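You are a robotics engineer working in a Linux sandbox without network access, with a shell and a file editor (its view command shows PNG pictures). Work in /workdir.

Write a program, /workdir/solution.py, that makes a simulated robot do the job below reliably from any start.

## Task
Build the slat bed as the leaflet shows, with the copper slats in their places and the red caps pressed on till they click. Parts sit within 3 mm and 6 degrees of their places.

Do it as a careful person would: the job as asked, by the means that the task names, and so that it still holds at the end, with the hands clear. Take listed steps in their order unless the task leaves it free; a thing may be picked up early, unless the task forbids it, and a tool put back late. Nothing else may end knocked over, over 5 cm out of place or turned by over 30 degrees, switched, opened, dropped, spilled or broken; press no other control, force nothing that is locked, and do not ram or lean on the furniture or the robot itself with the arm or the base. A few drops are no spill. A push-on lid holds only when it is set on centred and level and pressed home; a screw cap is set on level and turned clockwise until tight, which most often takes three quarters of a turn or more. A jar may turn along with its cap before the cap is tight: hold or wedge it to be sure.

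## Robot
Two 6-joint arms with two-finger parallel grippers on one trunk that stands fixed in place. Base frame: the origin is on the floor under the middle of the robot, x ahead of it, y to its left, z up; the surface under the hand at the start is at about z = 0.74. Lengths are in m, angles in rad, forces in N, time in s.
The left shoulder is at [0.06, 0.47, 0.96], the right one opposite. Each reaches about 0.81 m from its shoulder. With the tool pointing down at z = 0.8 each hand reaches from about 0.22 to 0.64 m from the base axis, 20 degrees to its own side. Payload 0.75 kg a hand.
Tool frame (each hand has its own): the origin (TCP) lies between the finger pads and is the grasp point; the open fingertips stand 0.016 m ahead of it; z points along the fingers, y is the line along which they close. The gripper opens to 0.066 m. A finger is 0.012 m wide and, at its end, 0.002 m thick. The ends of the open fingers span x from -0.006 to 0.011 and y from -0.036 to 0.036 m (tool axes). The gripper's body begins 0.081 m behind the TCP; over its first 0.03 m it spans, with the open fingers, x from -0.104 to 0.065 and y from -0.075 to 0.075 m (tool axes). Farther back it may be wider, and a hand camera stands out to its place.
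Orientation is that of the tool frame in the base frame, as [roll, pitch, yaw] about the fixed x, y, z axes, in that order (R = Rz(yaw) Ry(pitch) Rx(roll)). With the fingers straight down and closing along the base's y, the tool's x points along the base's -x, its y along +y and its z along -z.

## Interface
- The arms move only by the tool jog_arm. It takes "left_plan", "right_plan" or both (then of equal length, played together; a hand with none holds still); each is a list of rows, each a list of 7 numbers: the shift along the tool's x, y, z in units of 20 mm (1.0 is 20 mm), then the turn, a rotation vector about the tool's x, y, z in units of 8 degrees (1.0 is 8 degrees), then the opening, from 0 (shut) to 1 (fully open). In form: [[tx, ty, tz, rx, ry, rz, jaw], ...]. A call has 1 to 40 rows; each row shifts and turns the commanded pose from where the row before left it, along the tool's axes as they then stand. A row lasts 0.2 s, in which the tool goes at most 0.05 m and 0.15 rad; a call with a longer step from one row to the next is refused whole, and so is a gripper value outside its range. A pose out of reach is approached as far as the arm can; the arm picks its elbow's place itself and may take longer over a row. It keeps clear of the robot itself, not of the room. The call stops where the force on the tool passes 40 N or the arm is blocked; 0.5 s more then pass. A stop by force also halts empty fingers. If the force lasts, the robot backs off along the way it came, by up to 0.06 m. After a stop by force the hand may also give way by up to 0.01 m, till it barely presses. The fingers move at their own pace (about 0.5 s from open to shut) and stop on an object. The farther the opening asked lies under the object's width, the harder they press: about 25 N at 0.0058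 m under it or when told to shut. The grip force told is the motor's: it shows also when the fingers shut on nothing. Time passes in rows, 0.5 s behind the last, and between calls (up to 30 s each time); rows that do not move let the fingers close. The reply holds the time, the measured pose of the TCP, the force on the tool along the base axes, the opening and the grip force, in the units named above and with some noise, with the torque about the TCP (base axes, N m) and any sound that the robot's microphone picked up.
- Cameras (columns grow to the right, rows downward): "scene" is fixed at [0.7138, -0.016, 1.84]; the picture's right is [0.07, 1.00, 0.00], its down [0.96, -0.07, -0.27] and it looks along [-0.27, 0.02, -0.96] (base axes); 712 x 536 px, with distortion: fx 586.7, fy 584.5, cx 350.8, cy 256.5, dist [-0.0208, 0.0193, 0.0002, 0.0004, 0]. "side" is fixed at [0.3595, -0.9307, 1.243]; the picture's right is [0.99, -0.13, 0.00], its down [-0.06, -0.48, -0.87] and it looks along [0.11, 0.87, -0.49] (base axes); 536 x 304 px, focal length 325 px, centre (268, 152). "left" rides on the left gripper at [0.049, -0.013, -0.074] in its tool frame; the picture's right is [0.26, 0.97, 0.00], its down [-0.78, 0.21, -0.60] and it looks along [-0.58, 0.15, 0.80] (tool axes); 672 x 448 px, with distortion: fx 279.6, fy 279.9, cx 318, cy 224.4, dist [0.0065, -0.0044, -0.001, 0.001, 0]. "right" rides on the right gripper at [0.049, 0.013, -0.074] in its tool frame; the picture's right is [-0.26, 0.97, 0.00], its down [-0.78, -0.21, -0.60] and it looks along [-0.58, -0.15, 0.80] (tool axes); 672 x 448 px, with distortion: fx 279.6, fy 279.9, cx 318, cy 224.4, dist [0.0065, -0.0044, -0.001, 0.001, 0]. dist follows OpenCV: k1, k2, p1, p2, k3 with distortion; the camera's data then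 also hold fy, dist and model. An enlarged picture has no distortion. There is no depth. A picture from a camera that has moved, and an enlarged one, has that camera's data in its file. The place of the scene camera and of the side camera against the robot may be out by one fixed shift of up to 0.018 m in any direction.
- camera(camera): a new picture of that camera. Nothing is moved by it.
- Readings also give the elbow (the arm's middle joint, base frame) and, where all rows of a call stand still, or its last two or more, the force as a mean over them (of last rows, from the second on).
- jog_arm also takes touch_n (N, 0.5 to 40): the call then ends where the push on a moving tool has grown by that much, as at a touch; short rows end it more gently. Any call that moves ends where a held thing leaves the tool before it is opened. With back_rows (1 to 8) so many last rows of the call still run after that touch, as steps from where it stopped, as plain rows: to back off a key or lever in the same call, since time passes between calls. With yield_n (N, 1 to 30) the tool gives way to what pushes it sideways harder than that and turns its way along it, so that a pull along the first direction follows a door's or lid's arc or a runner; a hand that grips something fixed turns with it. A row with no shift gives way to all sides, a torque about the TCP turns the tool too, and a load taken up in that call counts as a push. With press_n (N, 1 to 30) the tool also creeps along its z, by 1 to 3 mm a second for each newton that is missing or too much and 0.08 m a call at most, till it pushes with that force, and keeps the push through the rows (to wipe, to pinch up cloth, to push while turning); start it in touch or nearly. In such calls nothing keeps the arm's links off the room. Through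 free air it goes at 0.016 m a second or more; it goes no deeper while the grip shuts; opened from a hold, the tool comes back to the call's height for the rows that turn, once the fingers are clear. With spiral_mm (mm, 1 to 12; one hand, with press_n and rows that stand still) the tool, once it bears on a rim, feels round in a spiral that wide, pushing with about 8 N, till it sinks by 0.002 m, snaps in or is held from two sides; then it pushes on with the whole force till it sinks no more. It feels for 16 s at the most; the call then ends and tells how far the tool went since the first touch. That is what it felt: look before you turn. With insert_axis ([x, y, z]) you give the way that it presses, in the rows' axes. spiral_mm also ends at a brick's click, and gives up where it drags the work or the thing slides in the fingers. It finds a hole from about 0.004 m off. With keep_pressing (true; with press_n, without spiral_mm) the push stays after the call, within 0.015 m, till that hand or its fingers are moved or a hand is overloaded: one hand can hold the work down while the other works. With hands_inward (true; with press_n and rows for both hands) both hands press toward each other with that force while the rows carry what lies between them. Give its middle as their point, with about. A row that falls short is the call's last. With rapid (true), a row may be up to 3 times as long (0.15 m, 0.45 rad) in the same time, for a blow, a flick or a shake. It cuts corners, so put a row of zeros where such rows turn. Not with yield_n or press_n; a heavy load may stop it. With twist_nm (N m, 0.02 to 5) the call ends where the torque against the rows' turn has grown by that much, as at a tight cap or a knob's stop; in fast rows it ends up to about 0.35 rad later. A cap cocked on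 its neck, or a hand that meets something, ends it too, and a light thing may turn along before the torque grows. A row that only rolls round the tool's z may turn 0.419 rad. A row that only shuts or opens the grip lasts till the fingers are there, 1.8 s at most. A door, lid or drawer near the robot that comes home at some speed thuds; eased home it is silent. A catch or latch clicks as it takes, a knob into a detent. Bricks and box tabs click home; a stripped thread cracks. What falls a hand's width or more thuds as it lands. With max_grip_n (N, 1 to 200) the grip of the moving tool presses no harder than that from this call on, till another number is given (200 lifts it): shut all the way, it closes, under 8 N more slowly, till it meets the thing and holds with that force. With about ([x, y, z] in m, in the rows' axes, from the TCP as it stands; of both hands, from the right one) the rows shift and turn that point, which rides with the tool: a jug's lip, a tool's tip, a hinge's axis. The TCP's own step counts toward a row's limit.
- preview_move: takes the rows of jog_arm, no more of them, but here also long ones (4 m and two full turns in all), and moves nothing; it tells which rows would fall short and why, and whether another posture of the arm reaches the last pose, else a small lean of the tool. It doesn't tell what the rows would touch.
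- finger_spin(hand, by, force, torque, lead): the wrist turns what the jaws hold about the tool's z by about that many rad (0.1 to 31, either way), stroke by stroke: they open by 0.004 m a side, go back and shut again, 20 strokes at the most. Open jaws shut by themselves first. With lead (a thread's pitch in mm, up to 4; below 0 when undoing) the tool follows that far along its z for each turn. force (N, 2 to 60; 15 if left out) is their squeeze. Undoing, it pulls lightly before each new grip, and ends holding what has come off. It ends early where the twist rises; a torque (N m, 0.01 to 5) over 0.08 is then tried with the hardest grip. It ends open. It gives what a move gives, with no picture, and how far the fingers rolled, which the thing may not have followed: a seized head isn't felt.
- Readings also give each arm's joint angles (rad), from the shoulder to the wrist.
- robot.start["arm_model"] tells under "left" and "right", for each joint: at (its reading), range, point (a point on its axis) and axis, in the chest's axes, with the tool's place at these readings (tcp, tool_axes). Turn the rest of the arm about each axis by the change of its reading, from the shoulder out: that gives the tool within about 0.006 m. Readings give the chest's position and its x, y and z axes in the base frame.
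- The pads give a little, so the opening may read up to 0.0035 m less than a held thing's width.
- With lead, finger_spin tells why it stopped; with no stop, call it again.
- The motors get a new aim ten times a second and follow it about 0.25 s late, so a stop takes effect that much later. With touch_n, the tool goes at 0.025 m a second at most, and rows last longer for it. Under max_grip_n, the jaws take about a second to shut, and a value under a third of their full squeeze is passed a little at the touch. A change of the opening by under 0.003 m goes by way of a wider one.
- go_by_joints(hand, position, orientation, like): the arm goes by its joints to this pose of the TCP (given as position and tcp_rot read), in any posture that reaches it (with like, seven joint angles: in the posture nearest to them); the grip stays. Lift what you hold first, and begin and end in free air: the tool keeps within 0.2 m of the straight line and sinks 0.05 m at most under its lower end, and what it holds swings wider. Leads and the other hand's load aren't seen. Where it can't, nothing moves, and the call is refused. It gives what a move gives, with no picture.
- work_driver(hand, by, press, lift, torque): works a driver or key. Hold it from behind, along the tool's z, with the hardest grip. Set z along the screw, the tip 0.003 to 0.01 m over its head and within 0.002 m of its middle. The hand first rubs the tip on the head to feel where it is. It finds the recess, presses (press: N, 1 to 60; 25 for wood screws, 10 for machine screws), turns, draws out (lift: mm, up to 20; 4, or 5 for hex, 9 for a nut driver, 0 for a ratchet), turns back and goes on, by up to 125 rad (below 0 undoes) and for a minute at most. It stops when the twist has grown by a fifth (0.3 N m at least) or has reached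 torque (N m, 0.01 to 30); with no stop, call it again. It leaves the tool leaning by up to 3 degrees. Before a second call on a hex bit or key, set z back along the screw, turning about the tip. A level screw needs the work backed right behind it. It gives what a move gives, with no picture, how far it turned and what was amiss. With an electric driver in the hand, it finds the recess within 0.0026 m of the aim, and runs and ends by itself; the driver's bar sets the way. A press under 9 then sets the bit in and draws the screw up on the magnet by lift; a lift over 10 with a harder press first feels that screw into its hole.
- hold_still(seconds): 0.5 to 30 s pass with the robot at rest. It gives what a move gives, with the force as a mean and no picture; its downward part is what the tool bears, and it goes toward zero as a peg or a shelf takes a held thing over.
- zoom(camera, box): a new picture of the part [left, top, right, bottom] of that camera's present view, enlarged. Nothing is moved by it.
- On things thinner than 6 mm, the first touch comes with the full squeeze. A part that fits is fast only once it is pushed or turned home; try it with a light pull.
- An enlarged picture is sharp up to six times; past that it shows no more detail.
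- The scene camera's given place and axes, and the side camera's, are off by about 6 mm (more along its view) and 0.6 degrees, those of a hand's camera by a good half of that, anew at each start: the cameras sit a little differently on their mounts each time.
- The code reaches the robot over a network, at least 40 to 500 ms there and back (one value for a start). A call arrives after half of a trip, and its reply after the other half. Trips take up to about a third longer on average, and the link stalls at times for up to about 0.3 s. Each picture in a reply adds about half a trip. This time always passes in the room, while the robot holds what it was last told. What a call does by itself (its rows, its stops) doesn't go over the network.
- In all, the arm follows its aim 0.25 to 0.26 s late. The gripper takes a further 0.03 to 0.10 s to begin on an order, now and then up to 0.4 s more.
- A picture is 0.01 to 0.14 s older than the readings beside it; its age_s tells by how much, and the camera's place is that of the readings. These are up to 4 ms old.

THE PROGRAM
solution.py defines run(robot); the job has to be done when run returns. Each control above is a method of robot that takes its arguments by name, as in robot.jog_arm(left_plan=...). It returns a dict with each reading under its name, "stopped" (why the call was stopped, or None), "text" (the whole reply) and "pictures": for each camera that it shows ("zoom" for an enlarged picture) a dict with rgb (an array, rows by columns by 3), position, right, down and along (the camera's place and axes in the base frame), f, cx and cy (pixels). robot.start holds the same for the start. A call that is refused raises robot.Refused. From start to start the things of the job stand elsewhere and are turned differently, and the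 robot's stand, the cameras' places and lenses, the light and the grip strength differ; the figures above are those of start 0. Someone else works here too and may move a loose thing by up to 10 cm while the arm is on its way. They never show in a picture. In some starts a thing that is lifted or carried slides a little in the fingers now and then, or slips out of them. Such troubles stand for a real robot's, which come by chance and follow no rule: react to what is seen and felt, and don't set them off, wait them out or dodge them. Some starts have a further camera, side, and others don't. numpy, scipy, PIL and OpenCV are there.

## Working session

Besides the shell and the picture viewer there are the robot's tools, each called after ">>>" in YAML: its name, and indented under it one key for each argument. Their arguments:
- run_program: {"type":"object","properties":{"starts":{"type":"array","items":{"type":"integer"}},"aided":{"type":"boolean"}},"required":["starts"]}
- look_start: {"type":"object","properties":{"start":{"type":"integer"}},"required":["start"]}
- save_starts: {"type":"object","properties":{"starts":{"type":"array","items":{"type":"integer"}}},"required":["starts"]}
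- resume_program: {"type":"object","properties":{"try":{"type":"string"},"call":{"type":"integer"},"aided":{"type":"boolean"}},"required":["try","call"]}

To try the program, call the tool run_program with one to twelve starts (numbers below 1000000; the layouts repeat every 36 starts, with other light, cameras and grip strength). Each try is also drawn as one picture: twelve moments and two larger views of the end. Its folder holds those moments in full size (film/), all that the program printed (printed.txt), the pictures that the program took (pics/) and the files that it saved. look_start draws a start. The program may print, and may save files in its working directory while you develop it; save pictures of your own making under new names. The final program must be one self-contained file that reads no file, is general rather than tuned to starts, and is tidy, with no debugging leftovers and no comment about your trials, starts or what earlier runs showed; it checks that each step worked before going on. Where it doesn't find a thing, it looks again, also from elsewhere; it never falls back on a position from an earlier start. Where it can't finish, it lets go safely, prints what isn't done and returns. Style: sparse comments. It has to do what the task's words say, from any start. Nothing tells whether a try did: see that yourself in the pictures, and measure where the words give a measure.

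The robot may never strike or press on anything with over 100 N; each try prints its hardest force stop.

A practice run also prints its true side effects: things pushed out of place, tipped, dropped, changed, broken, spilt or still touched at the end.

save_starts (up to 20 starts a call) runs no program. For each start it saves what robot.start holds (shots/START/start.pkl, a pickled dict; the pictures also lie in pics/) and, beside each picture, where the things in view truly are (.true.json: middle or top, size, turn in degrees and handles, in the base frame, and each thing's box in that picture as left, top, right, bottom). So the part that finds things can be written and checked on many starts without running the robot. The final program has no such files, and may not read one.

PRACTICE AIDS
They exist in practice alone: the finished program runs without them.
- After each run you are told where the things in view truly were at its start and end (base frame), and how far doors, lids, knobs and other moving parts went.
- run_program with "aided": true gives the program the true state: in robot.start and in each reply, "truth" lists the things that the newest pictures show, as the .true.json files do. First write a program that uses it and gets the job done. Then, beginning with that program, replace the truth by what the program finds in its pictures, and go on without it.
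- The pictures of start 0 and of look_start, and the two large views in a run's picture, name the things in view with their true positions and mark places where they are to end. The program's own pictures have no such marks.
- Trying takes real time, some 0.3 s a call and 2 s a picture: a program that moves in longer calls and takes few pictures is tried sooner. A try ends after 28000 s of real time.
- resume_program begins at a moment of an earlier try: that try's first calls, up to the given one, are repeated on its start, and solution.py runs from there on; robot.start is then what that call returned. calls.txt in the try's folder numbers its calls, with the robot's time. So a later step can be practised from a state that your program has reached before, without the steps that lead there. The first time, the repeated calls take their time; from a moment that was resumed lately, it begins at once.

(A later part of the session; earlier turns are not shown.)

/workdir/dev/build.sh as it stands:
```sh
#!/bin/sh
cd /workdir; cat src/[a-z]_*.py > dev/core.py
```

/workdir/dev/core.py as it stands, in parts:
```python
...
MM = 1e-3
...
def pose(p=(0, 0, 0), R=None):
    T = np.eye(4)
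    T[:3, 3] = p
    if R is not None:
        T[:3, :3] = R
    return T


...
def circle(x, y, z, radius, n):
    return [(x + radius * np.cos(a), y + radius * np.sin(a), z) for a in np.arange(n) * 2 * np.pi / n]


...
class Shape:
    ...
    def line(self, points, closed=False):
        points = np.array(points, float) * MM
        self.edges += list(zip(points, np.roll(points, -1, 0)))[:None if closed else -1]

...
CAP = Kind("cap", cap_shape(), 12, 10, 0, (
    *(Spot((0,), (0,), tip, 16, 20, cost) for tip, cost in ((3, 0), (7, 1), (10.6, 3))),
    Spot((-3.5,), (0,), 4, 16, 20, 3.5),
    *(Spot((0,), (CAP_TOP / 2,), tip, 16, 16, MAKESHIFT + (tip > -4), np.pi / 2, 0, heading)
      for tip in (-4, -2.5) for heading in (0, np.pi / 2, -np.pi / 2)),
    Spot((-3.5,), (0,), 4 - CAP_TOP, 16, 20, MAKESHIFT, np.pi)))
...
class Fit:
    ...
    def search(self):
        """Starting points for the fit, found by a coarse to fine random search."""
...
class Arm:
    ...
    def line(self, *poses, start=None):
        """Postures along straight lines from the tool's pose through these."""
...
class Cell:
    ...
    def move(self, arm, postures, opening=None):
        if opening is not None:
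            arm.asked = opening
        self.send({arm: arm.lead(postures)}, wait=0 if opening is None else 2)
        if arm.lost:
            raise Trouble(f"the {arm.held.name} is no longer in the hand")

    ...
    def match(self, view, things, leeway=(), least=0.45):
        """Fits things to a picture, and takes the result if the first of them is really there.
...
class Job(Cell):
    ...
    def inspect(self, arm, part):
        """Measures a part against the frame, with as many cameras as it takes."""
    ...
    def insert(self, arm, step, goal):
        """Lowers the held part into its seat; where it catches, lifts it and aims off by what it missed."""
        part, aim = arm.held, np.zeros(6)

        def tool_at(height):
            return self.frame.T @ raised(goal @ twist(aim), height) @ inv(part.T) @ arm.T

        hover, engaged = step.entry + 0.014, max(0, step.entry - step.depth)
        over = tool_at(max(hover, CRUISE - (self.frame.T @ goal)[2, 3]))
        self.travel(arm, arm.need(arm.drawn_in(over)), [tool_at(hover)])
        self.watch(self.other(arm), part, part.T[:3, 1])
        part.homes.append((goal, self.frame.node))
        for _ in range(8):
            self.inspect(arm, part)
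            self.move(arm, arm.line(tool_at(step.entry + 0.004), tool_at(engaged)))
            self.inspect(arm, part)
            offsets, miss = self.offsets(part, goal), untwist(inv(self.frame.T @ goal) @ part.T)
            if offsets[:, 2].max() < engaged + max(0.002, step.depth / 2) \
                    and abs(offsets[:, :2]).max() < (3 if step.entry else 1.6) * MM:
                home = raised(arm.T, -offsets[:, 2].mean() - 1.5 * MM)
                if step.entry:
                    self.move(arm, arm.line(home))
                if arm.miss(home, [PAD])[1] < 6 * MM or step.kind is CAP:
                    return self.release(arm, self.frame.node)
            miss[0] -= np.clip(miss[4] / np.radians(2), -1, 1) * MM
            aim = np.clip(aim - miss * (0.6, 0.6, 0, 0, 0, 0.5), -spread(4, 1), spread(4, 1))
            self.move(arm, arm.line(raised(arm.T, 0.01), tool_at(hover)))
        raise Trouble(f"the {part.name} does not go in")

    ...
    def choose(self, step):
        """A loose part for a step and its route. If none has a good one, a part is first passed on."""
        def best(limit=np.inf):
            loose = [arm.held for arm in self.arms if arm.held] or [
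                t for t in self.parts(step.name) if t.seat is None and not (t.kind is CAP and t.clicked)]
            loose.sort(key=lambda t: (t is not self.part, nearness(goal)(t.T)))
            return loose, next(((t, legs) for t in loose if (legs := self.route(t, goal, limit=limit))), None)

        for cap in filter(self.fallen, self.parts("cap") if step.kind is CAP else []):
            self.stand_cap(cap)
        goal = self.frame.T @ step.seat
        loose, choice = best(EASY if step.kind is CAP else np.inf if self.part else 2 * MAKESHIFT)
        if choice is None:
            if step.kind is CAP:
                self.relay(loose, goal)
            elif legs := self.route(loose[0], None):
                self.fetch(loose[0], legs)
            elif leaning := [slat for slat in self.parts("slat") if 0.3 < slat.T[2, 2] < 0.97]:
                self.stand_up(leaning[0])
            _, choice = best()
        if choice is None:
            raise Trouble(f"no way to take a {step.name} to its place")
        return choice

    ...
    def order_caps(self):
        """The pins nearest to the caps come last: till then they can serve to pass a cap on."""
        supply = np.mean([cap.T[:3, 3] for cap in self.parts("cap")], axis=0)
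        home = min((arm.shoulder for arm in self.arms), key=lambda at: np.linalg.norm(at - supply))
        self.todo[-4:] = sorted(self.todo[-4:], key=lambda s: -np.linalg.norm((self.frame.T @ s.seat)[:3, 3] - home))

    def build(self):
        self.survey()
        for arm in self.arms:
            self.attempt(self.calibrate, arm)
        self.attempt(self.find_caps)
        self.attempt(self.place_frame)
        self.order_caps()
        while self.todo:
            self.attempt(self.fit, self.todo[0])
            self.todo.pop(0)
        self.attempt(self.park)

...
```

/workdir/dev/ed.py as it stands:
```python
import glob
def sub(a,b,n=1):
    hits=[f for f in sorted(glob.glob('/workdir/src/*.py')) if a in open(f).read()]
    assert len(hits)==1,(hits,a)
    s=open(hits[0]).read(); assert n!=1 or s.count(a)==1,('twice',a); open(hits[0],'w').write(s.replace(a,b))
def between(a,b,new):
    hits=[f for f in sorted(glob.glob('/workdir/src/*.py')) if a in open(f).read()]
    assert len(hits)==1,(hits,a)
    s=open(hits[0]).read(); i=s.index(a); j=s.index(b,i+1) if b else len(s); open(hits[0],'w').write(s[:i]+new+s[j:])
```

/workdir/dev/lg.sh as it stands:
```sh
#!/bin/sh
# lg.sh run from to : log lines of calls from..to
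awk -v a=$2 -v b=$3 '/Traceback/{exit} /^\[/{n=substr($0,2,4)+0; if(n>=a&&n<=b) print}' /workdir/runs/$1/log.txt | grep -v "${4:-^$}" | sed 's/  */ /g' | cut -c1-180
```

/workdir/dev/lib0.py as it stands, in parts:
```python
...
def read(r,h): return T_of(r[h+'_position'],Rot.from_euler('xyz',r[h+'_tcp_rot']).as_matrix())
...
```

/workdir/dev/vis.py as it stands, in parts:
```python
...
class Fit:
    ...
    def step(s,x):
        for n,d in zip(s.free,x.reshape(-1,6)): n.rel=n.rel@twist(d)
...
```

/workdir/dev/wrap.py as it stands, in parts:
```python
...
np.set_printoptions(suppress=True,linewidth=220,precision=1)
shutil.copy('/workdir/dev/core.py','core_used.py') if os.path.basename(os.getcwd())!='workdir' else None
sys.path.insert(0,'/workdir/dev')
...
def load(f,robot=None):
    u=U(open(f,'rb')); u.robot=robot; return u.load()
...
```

View /tmp/m.png

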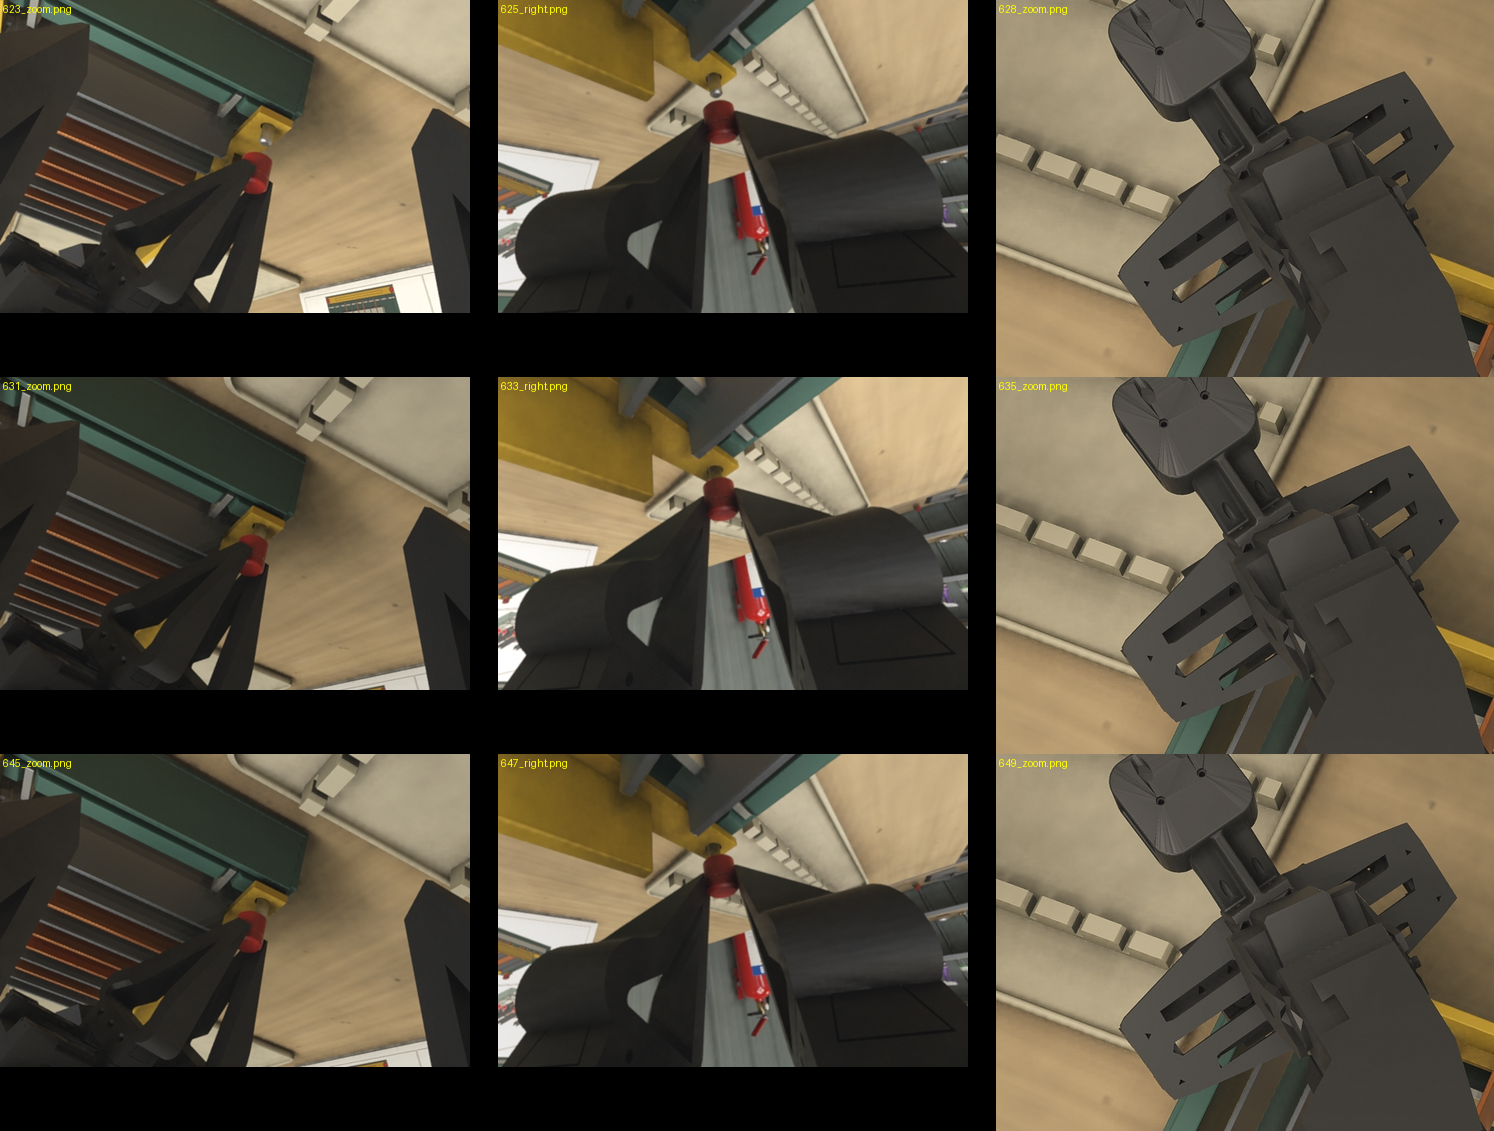

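```bash
cd /workdir/runs/034_start207/pics && python - <<'E'
import glob,json,cv2,numpy as np
fs=sorted(glob.glob('*.png'),key=lambda f:int(f.split('_')[0]))
sel=[f for f in fs if 620<=int(f.split('_')[0])<=1205]
tiles={'z':[], 'r':[]}
for f in sel:
    j=json.load(open(f[:-4]+'.json')); im=cv2.imread(f)
    if 'zoom' in f and j['position'][2]>1.5: continue
    if 'scene' in f or 'left' in f: continue
    b,g,r=[im[...,i].astype(int) for i in range(3)]
    m=((r>1.9*g)&(r>1.9*b)&(r>70)&(abs(g-b)<16)).astype('u1')
    n,l,st,c=cv2.connectedComponentsWithStats(m)
    if n<2: continue
    ks=[k for k in range(1,n) if st[k,4]>300]
    if not ks: continue
    k=min(ks,key=lambda k:np.hypot(c[k][0]-336,c[k][1]-200)); x,y=c[k].astype(int)
    t=cv2.getRectSubPix(im,(90,120),(float(x),float(y-20))); t=cv2.resize(t,None,fx=1.4,fy=1.4,interpolation=cv2.INTER_CUBIC)
    cv2.putText(t,f.split('_')[0],(2,12),0,.4,(255,255,0)); tiles['z' if 'zoom' in f else 'r'].append(t)
print({k:len(v) for k,v in tiles.items()})
rows=[]
for k in 'zr':
    T=tiles[k]; T=T[1:25:2]+T[-24::2]
    rows+=[np.hstack(T[:12]),np.hstack(T[12:24])]
cv2.imwrite('/tmp/m.png',np.vstack(rows))
E
```

```text
{'z': 77, 'r': 75}
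```

View /tmp/m.png

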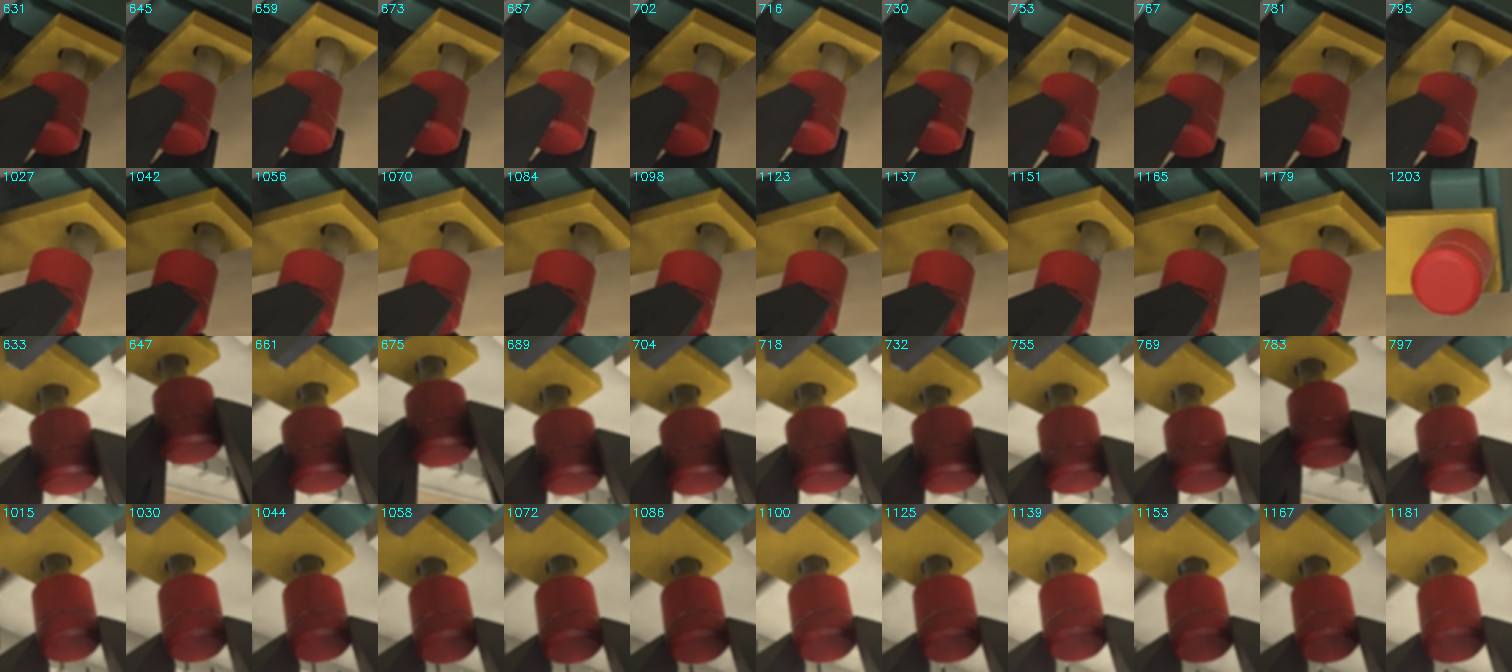

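```bash
cd /workdir && cat > dev/t61.py <<'E'
import glob,re,sys
import numpy as np
from collections import Counter,defaultdict
kind=sys.argv[1]; least=int(sys.argv[2]); first=int(sys.argv[3]) if len(sys.argv)>3 else 25
C=Counter()
for f in sorted(glob.glob('runs/0*/log.txt')):
    if int(f.split('/')[1][:3])<first: continue
    cur=None; route=''
    for l in open(f).read().split('\n'):
        m=re.match(r'\[ *(\d+)\] +(.*)',l)
        if not m: continue
        t=m.group(2)
        if t.startswith('-> route') and '(' in t: route=t[9:]
        if t.startswith('insert') and kind in t:
            cur=dict(n=m.group(1),goal=np.array(re.search(r'\((\S+) (\S+) (\S+)',t).groups(),float),pts=[],side=t.split()[1])
        if cur and t.startswith('-> inspect'):
            cur['pts'].append((np.array(re.search(r'\((\S+) (\S+) (\S+)',t).groups(),float)-cur['goal'],re.search(r't(\S+)\)',t[12:]).group(1)))
        if cur and (t.startswith('release') or t.startswith('TROUBLE')):
            k=len(cur['pts'])//2; C[k]+=1
            if k>=least: print(f.split('/')[1],cur['n'],route,t[:9],' '.join('(%.1f %.1f %.1f t%s)'%(*p,a) for p,a in cur['pts'][1::2]))
            cur=None
print(sorted(C.items()))
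E
python dev/t61.py cap 3; for k in slat comb fence pan; do echo $k; python dev/t61.py $k 5 | cut -c1-330; done
```

```text
025_start40 727 [('left', 'x0 l20 t3', '0.2')] release l (-1.3 0.8 8.2 t1.3) (-0.2 0.9 6.6 t1.4) (1.6 -0.6 7.9 t1.4) (-0.3 0.9 7.4 t0.5) (-0.4 0.7 2.6 t1.8)
026_start80 401 [('left', 'x0 l20 t3', '0.2')] TROUBLE t (-0.6 0.0 7.7 t1.1) (-0.9 0.5 7.7 t0.7) (0.1 -0.7 7.8 t1.1) (-0.6 1.0 7.9 t1.1) (-0.1 -1.4 7.5 t0.3) (-1.1 -0.3 8.3 t1.1) (-0.3 0.8 6.8 t0.2) (-0.5 0.5 7.0 t0.3)
026_start80 558 [('right', 'x0 l0 t3', '0.0')] release r (-0.2 0.2 7.2 t0.2) (0.3 1.4 8.3 t0.5) (-0.6 -0.1 5.3 t0.3)
026_start84 405 [('left', 'x0 l20 t3', '0.2')] release l (-0.2 0.3 7.7 t0.9) (-0.7 0.1 7.9 t0.5) (-0.8 0.2 8.4 t0.5) (0.4 0.2 4.2 t0.1)
030_start163 614 [('right', 'x0 l0 t3', '0.0')] release r (-0.5 -0.4 7.3 t0.7) (0.7 4.3 4.9 t0.8) (0.1 -1.2 4.6 t0.3)
033_start76 534 [('left', 'x0 l20 t3', '0.2')] release l (0.1 -0.4 6.7 t2.8) (0.2 0.4 7.1 t1.1) (0.0 -0.1 6.9 t0.7) (0.1 -0.6 6.5 t1.1) (-0.4 0.2 7.5 t1.6) (-0.1 0.3 7.1 t0.3) (-0.5 -0.1 7.0 t3.5) (0.3 -0.7 6.3 t1.1)
035_start215 543 [('right', 'x0 l10 t3', '0.2')] release r (-1.0 0.3 7.6 t0.1) (-0.8 -0.1 6.6 t0.2) (-0.4 -0.2 5.0 t0.1)
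[(1, 136), (2, 15), (3, 3), (4, 1), (5, 1), (8, 2)]
slat
028_start124 280 [('left', 'x0 l10 t18', '0.0')] release l (-0.7 -1.1 8.7 t2.5) (-0.9 1.4 7.8 t3.2) (-0.8 -1.6 8.2 t2.8) (3.1 -2.2 18.3 t0.5) (-0.9 1.2 6.0 t0.4)
[(0, 7), (1, 327), (2, 35), (3, 5), (4, 3), (5, 1)]
comb
[(1, 60), (2, 14), (3, 4), (4, 1)]
fence
[(1, 65), (2, 6), (3, 1)]
pan
[(0, 1), (1, 38), (2, 4)]
```

```bash
cd /workdir && sh dev/lg.sh 033_start76 534 640 'fit 0\|hol\|inspect left' | head -44; sed -n 1,94p src/c_arm.py | grep -n "GIVE\|SLIGHT\|def trail" -A1 | head -30
```

```text
[ 534] . jog l n4 F[-3.3 6. 3.2] o14.3 
[ 534] insert left cap (143.1 76.0 56.5 | -60.0 t0.0)
[ 535] . jog l n23 F[-4.7 3.3 2.3] o14.3 err [-0.1 1.2 -0.8]
[ 535] watch right cap 
[ 536] . jog r n40 F[-6.2 -3.2 2.3] o65.9 err [ 1.6 -1.7 -0.8]
[ 540] -> inspect (142.9 75.7 77.3 | -59.9 t1.9) doubt 0.39
[ 541] . jog l n7 F[ 2.4 -2.3 4.6] o14.3 err [-0. -0.7 2.8]
[ 545] -> inspect (143.2 75.6 63.2 | -60.2 t2.8) doubt 0.38
[ 546] . jog l n8 F[-13.5 9.4 0.5] o14.3 err [-0.6 0.7 -1.1]
[ 550] -> inspect (142.7 76.5 78.0 | -60.0 t1.3) doubt 0.38
[ 551] . jog l n8 F[ 2.7 -2.3 5.3] o14.3 err [ 1.3 -0.1 3.9]
[ 555] -> inspect (143.3 76.4 63.6 | -60.1 t1.1) doubt 0.36
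[ 556] . jog l n7 F[-13.7 8.7 0.1] o14.3 err [ 0.3 -0. -0.1]
[ 560] -> inspect (143.5 76.1 79.6 | -59.7 t1.3) doubt 0.38
[ 561] . jog l n8 F[ 0.6 -0.9 5. ] o14.3 err [ 1. -0.8 3.4]
[ 565] -> inspect (143.1 75.9 63.4 | -59.8 t0.7) doubt 0.36
[ 566] . jog l n7 F[ 16.7 -10.6 -2.7] o14.3 err [ 0.6 -0.3 -0.6]
[ 570] -> inspect (143.4 76.0 79.9 | -60.0 t1.4) doubt 0.37
[ 571] . jog l n8 F[-3.1 2.1 5.5] o14.3 err [ 0.6 -1.2 3.4]
[ 575] -> inspect (143.2 75.4 63.0 | -60.2 t1.1) doubt 0.35
[ 576] . jog l n7 F[ 17.2 -11.3 -2.7] o14.3 err [-1.1 0.2 -0.4]
[ 580] -> inspect (141.7 76.6 79.9 | -59.8 t0.6) doubt 0.38
[ 581] . jog l n8 F[-8.4 4.8 6.7] o14.3 err [-0.9 -0.4 4.6]
[ 585] -> inspect (142.7 76.2 64.0 | -59.8 t1.6) doubt 0.37
[ 586] . jog l n7 F[-14.1 9.5 -0.1] o14.3 err [-0.2 -0.1 -0.7]
[ 590] -> inspect (142.8 76.2 78.6 | -60.0 t2.0) doubt 0.38
[ 591] . jog l n8 F[ 1. -1.3 4.4] o14.3 err [ 0.9 -0.6 3.6]
[ 595] -> inspect (143.0 76.3 63.6 | -60.1 t0.3) doubt 0.39
[ 596] . jog l n7 F[ 1.1 -0.7 -5.4] o14.3 err [ 0.8 1.9 -0.6]
[ 600] -> inspect (144.5 77.7 80.9 | -60.0 t3.7) doubt 0.39
[ 601] . jog l n8 F[-1.8 1.5 4.1] o14.3 err [ 0.5 -0.4 4.4]
[ 605] -> inspect (142.6 75.9 63.5 | -60.1 t3.5) doubt 0.38
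[ 606] . jog l n8 F[ 16.3 -10.6 -2.6] o14.3 err [-0.3 0.4 -0.4]
[ 610] -> inspect (142.9 76.3 80.4 | -59.9 t3.6) doubt 0.40
[ 611] . jog l n8 F[ 2.9 -1.1 4.5] o14.3 err [ 0.6 -1.1 3.4]
[ 615] -> inspect (143.4 75.3 62.8 | -60.1 t1.1) doubt 0.37
[ 616] . jog l n4 F[-0.2 0.6 3.2] o14.3 err [ 0.1 -0.3 1.7]
[ 616] miss [ 0.1 -0.3 1.7] [0.3 1.7]
[ 616] release left 
[ 617] . jog l n4 F[ 3.8 -3.5 2.5] o26.4 
[ 618] . jog l n11 F[ 1.5 -1.3 -5.6] o26.4 err [-0.5 -0.6 -1.5]
[ 619] . jog l n4 F[ 2.1 0.3 -5.1] o65.6 
[ 621] -> inspect (143.6 75.9 56.9 | -60.0 t1.4) doubt 0.25
[ 621] fasten cap cap
10:GIVE = np.array([4, 4.2, 3.8, 8, 8, 8]) * MM      # rad that the joints yield per N m
11-PAD = np.array([3, 0, 10]) * MM
--
14:SLIGHT = np.array([0.6, 1.5, 1.5, 1.5, 1.5, 1.5]) * MM      # joint moves that are not worth making
15-
--
49:def trail(q, weight=0):
50-    """How far the joints end from their aims when they came upward (first row) or downward in angle."""
```

```bash
cd /workdir && cat > dev/t62.py <<'E'
import glob,re,sys
for f in sorted(glob.glob('runs/%s*/log.txt'%sys.argv[1])):
    L=[re.sub(' +',' ',l) for l in open(f).read().split('\n')]
    for i,l in enumerate(L):
        if 'does not sit right' in l:
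            j=max(k for k in range(i) if '] inspect' in L[k]); h=next((x for x in L[i:] if '-> hunt' in x),'')
            prev=next(L[k] for k in range(j,0,-1) if '-> inspect' in L[k])
            print(f.split('/')[1],l[:50],'| before',prev[17:])
            for x in L[j+1:i]: print('    ',re.sub(r'\(\S+ \S+ \S+ \| .*','',x[11:]) if 'fit' in x else x[7:])
            print('    ',h[7:])
E
python dev/t62.py 035 | cut -c1-150
```

```text
035_start184 [ 392] TROUBLE the steel slat does not sit right | before  (90.1 0.9 32.0 | -90.0 t2.1) doubt 0.28
     0390_232 right f1317 steel slat:0.62/133 fr:0.68/257 co:0.64/5 co:0.71/24 z2=4 d [-0. -0.6 0.1] 
     0390_233 right f1317 steel slat:0.63/133 fr:0.68/257 co:0.63/5 co:0.71/24 z2=2 d [-1. -1.1 0.5] 
     0390_234 right f1317 steel slat:0.76/45 fr:0.61/288 co:0.42/23 co:0.40/51 z2=5 d [-18.7 1.9 -4. ] 
     0391_235 left f280 steel slat:0.81/106 fr:0.77/224 co:0.81/64 co:0.69/117 z2=9 d [-7.1 -2.5 3.6] 
     0391_236 left f280 steel slat:0.82/105 fr:0.78/224 co:0.81/64 co:0.68/117 z2=4 d [-7.1 -2.3 3.9] 
     0391_237 left f280 steel slat:0.82/106 fr:0.77/224 co:0.81/64 co:0.68/116 z2=2 d [-7.1 -2.1 3.9] 
     0392_238 scene f3344 steel slat:0.91/111 fr:0.76/257 co:0.85/55 co:0.80/243 z2=9 d [-7.4 -2.6 3.5] 
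     0392_239 scene f3344 steel slat:0.88/71 fr:0.76/258 co:0.85/55 co:0.80/243 z2=3 d [-7.2 -2.5 1.4] 
     0392_240 scene f3344 steel slat:0.87/62 fr:0.76/258 co:0.85/55 co:0.80/243 z2=1 d [-7. -2.5 0.2] 
     -> inspect (72.0 2.2 26.2 | -88.7 t1.1) doubt 6.61
     -> hunt (True, '(522.6 21.0 769.8 | ypr -90.6 -0.0 0.8)', True)
035_start184 [ 645] TROUBLE the cap does not sit right | before  (-143.1 -75.6 60.0 | -180.0 t0.1) doubt 0.14
     0643_324 left f1069 cap:0.77/50 fr:0.78/81 co:0.00/0 co:0.75/61 fe:0.72/171 fe:0.94/42 z2=5 d [-1.2 -2.9 -1.1] 
     0644_325 right f280 cap:0.50/38 fr:0.74/221 co:0.64/110 co:0.74/75 fe:0.83/110 fe:0.77/115 z2=1 d [-0.1 -0.1 -0.1] 
     0644_326 right f280 cap:0.69/29 fr:0.74/220 co:0.65/109 co:0.74/75 fe:0.81/113 fe:0.77/115 z2=4 d [ 1.6 2.2 -2.5] 
     0645_327 scene f3724 cap:0.00/0 fr:0.82/160 co:0.00/0 co:0.77/82 fe:0.82/144 fe:0.00/0 z2=2 d [-0.1 -0.1 -0.1] 
     -> inspect (-142.7 -76.2 53.4 | -179.9 t2.9) doubt 0.64
     -> hunt (True, '(287.4 -53.5 792.8 | ypr 179.5 0.8 0.3)', True)
035_start190 [ 495] TROUBLE the cap does not sit right | before  (143.0 76.2 56.7 | -30.0 t1.4) doubt 0.29
     0493_297 right f1024 cap:0.75/44 fr:0.86/34 co:0.00/0 co:0.00/0 fe:0.83/239 fe:0.00/0 z2=3 d [ 1.9 -0.1 -1.9] 
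     0494_298 left f280 cap:0.56/40 fr:0.65/188 co:0.66/28 co:0.62/32 fe:0.65/68 fe:0.71/66 z2=5 d [-1.4 0.1 0.5] 
     0494_299 left f280 cap:0.67/30 fr:0.63/188 co:0.68/28 co:0.62/32 fe:0.65/69 fe:0.71/67 z2=3 d [-0.8 -0.1 -2.3] 
     0494_300 left f280 cap:0.71/24 fr:0.58/208 co:0.68/28 co:0.62/32 fe:0.61/74 fe:0.71/67 z2=4 d [ 4.3 -0.5 -9.2] 
     0495_301 scene f2797 cap:0.57/32 fr:0.77/268 co:0.77/164 co:0.88/64 fe:0.78/66 fe:0.88/51 z2=13 d [-5.9 1.9 7.8] 
     0495_302 scene f2797 cap:0.83/35 fr:0.72/288 co:0.77/164 co:0.87/64 fe:0.78/66 fe:0.88/51 z2=9 d [-6.3 5.5 3. ] 
     -> inspect (142.7 81.1 48.7 | -29.0 t13.6) doubt 1.28
     -> hunt (True, '(545.6 84.4 795.3 | ypr -33.0 -0.4 0.2)', True)
035_start190 [ 540] TROUBLE the cap does not sit right | before  (142.3 -76.6 59.1 | 179.9 t0.8) doubt 0.15
     0538_316 left f992 cap:0.54/48 fr:0.68/146 co:0.00/0 co:0.55/79 fe:0.57/38 fe:0.60/199 z2=15 d [ 0.1 -3.4 -1. ] 
     0538_317 left f992 cap:0.59/38 fr:0.62/162 co:0.00/0 co:0.55/79 fe:0.57/38 fe:0.60/200 z2=15 d [-0.8 -8.7 -3. ] 
     0538_318 left f992 cap:0.74/36 fr:0.60/168 co:0.00/0 co:0.56/79 fe:0.56/38 fe:0.60/200 z2=14 d [ -2. -17. -5.8] 
     0539_319 right f280 cap:0.22/39 fr:0.66/269 co:0.92/18 co:0.83/71 fe:0.83/35 fe:0.77/261 z2=4 d [-0.1 -0.2 -0.1] 
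     0539_320 right f280 cap:0.74/40 fr:0.71/254 co:0.92/18 co:0.83/71 fe:0.81/35 fe:0.79/252 z2=16 d [ 2.2 16.4 8.4] 
     0540_321 scene f2799 cap:0.00/0 fr:0.78/171 co:0.77/60 co:0.00/0 fe:0.78/55 fe:0.00/0 z2=1 d [ 0. -0. 0.] 
     -> inspect (142.6 -76.8 59.2 | -179.6 t0.5) doubt 0.68
     -> hunt (True, '(537.0 -67.4 796.1 | ypr 176.8 0.2 -0.3)', True)
035_start199 [ 102] TROUBLE the pan does not sit right | before (1.4 0.9 7.4 | 0.1 t0.2) doubt 0.34
     0101_113 left f776 pan:0.86/234 fr:0.90/281 z2=0 d [-0.1 0.4 -0.7] 
     0102_114 right f280 pan:0.76/226 fr:0.80/329 z2=2 d [0.2 0.4 0.2] 
     -> inspect (1.3 1.7 7.0 | -0.1 t0.0) doubt 0.35
     -> hunt (True, '(441.4 -101.2 745.8 | ypr -7.4 -0.2 -3.2)', False)
035_start199 [ 466] TROUBLE the steel slat does not sit right | before  (116.7 -1.3 33.6 | -89.8 t1.6) doubt 0.25
     0464_237 left f978 steel slat:0.71/142 fr:0.78/143 co:0.00/0 co:0.00/0 z2=3 d [-0.7 0.3 0.2] 
     0465_238 right f280 steel slat:0.49/123 fr:0.78/256 co:0.48/56 co:0.66/51 z2=5 d [ 0.2 -0.1 0.2] 
     0465_239 right f280 steel slat:0.80/124 fr:0.78/256 co:0.43/64 co:0.63/58 z2=8 d [-3.4 1.6 3.7] 
     0466_240 scene f2372 steel slat:0.57/126 fr:0.84/311 co:0.78/141 co:0.93/117 z2=2 d [-0.1 -0.2 -4.4] 
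     0466_241 scene f2372 steel slat:0.85/126 fr:0.84/312 co:0.78/142 co:0.93/118 z2=4 d [ 2.9 -2.8 0.1] 
     -> inspect (115.8 -2.3 34.2 | -89.8 t0.5) doubt 1.26
     -> hunt (True, '(555.1 -118.2 770.0 | ypr -96.9 -0.1 -0.2)', True)
035_start213 [ 215] TROUBLE the copper slat does not sit right | before  (12.5 1.1 32.8 | -89.9 t1.0) doubt 0.28
     0213_169 right f956 copper slat:0.54/153 fr:0.77/378 co:0.69/110 co:0.67/140 z2=2 d [0. 0. 1.2] 
     0213_170 right f956 copper slat:0.55/153 fr:0.77/378 co:0.70/110 co:0.67/140 z2=1 d [0.1 0. 1.2] 
     0213_171 right f956 copper slat:0.73/104 fr:0.74/402 co:0.57/144 co:0.55/175 z2=4 d [-16.1 -5.5 -1.1] 
     0214_172 left f280 copper slat:0.32/111 fr:0.89/277 co:0.77/118 co:0.74/182 z2=3 d [-0. 0.1 -0.1] 
     0214_173 left f280 copper slat:0.69/110 fr:0.89/276 co:0.77/118 co:0.74/184 z2=6 d [-3. -2.3 1.8] 
     0214_174 left f280 copper slat:0.87/103 fr:0.89/277 co:0.77/118 co:0.75/192 z2=3 d [-7.6 -5.2 0.4] 
     0215_175 scene f3447 copper slat:0.36/75 fr:0.71/184 co:0.78/108 co:0.70/189 z2=11 d [-0.7 -0.4 1.1] 
     0215_176 scene f3447 copper slat:0.68/52 fr:0.71/184 co:0.78/108 co:0.70/191 z2=3 d [-3.3 -0.7 0.2] 
     0215_177 scene f3447 copper slat:0.88/59 fr:0.71/184 co:0.78/108 co:0.70/191 z2=2 d [-7.8 -2.3 -1.4] 
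     -> inspect (-4.2 -0.3 27.6 | -92.1 t4.9) doubt 1.18
     -> hunt (True, '(428.4 -13.6 770.2 | ypr -74.7 0.2 -0.4)', True)
035_start213 [ 254] TROUBLE the copper slat does not sit right | before  (64.6 1.1 33.5 | 89.8 t0.2) doubt 0.29
     0252_192 right f919 copper slat:0.52/161 fr:0.72/319 co:0.75/46 co:0.77/17 z2=2 d [-0.9 0.3 0.2] 
     0252_193 right f919 copper slat:0.61/162 fr:0.72/322 co:0.71/47 co:0.70/19 z2=7 d [ 3.9 0.2 -2.5] 
     0252_194 right f919 copper slat:0.70/165 fr:0.70/327 co:0.68/49 co:0.56/24 z2=5 d [ 8.8 1.2 -4.8] 
     0253_195 left f280 copper slat:0.15/133 fr:0.87/356 co:0.82/109 co:0.74/209 z2=10 d [-1.9 0.1 0.3] 
     0253_196 left f280 copper slat:0.50/136 fr:0.87/356 co:0.84/105 co:0.75/205 z2=11 d [-9.5 -3. 2.3] 
     0253_197 left f280 copper slat:0.83/136 fr:0.87/356 co:0.86/108 co:0.76/208 z2=8 d [-8.9 -2.5 -1.2] 
     0254_198 scene f3450 copper slat:0.79/126 fr:0.71/373 co:0.79/146 co:0.76/193 z2=10 d [ 0.8 -2.2 6. ] 
     -> inspect (64.6 -2.7 30.3 | 89.9 t0.5) doubt 0.25
     -> hunt (True, '(478.7 -0.1 770.5 | ypr 105.2 0.0 0.2)', True)
035_start213 [ 352] TROUBLE the steel slat does not sit right | before  (38.3 0.5 34.3 | -90.1 t0.2) doubt 0.30
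     0351_248 right f1084 steel slat:0.52/153 fr:0.74/331 co:0.90/6 co:0.80/8 z2=4 d [ 2.5 0.7 -0.2] 
     0351_249 right f1084 steel slat:0.65/171 fr:0.74/318 co:0.90/6 co:0.79/8 z2=11 d [ 3.1 0.5 10.4] 
     0351_250 right f1084 steel slat:0.64/176 fr:0.74/313 co:0.91/6 co:0.79/8 z2=4 d [-1.6 -0.7 12.7] 
     0352_251 left f280 steel slat:0.83/127 fr:0.82/233 co:0.82/121 co:0.74/118 z2=5 d [0.4 0. 0.2] 
     -> inspect (41.8 -0.3 29.9 | -89.9 t4.1) doubt 0.24
     -> hunt (True, '(454.1 -7.6 770.3 | ypr -74.8 0.3 -0.1)', True)
035_start213 [ 550] TROUBLE the cap does not sit right | before  (142.8 -76.5 55.7 | 30.3 t2.1) doubt 0.91
     0548_331 left f1054 cap:0.77/50 fr:0.78/140 co:0.00/0 co:0.74/185 fe:0.77/222 fe:0.85/19 z2=2 d [ 0.6 -0.9 -0.6] 
     0549_332 right f280 cap:0.59/42 fr:0.72/153 co:0.74/24 co:0.79/20 fe:0.60/63 fe:0.79/87 z2=3 d [-0.3 1.1 0.3] 
     0549_333 right f280 cap:0.75/30 fr:0.71/155 co:0.74/24 co:0.80/20 fe:0.58/66 fe:0.78/87 z2=2 d [-0.3 1.4 -1.2] 
     0550_334 scene f3450 cap:0.00/0 fr:0.64/56 co:0.15/1 co:0.86/28 fe:0.90/7 fe:0.00/0 z2=0 d [ 0. -0. 0.] 
     -> inspect (143.2 -76.1 53.9 | 30.4 t1.5) doubt 1.35
     -> hunt (True, '(574.5 -53.5 795.1 | ypr 45.5 -0.0 -0.4)', True)
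```

```bash
cd /workdir && cat > /tmp/e2.py <<'E'
from ed import *
sub('''        for _ in range(8):
            self.inspect(arm, part)
            self.move(arm, arm.line(tool_at(step.entry + 0.004), tool_at(engaged)))
''','''        for tries in range(8):
            self.inspect(arm, part)
            way = [tool_at(step.entry + 0.004), tool_at(engaged)]
            if tries and step.kind is CAP:      # rubbed round on its pin, a cap finds the way on
                way += [pose(point) @ way[1] for point in circle(0, 0, 0, 3 * MM, 8)] + [tool_at(-4 * MM)]
            self.move(arm, arm.line(*way))
''')
E
PYTHONPATH=$PYTHONPATH:dev python /tmp/e2.py && sh dev/build.sh && python - <<'E'
s=open('/workdir/dev/core.py').read()
s=s.replace("if tries and step.kind is CAP:","if step.kind is CAP:")
s=s.replace("part, aim = arm.held, np.zeros(6)","part, aim = arm.held, np.zeros(6); a_=np.random.uniform(0,6.28); aim[:2]=2.2*MM*np.cos(a_),2.2*MM*np.sin(a_)")
s=s.replace("        self.order_caps()\n        while","        self.order_caps(); self.todo=self.todo[-4:]\n        while")
open('/workdir/dev/core.py','w').write(s)
E
diff <(cat src/*.py) dev/core.py | grep -c '^>'
```

```text
3
```

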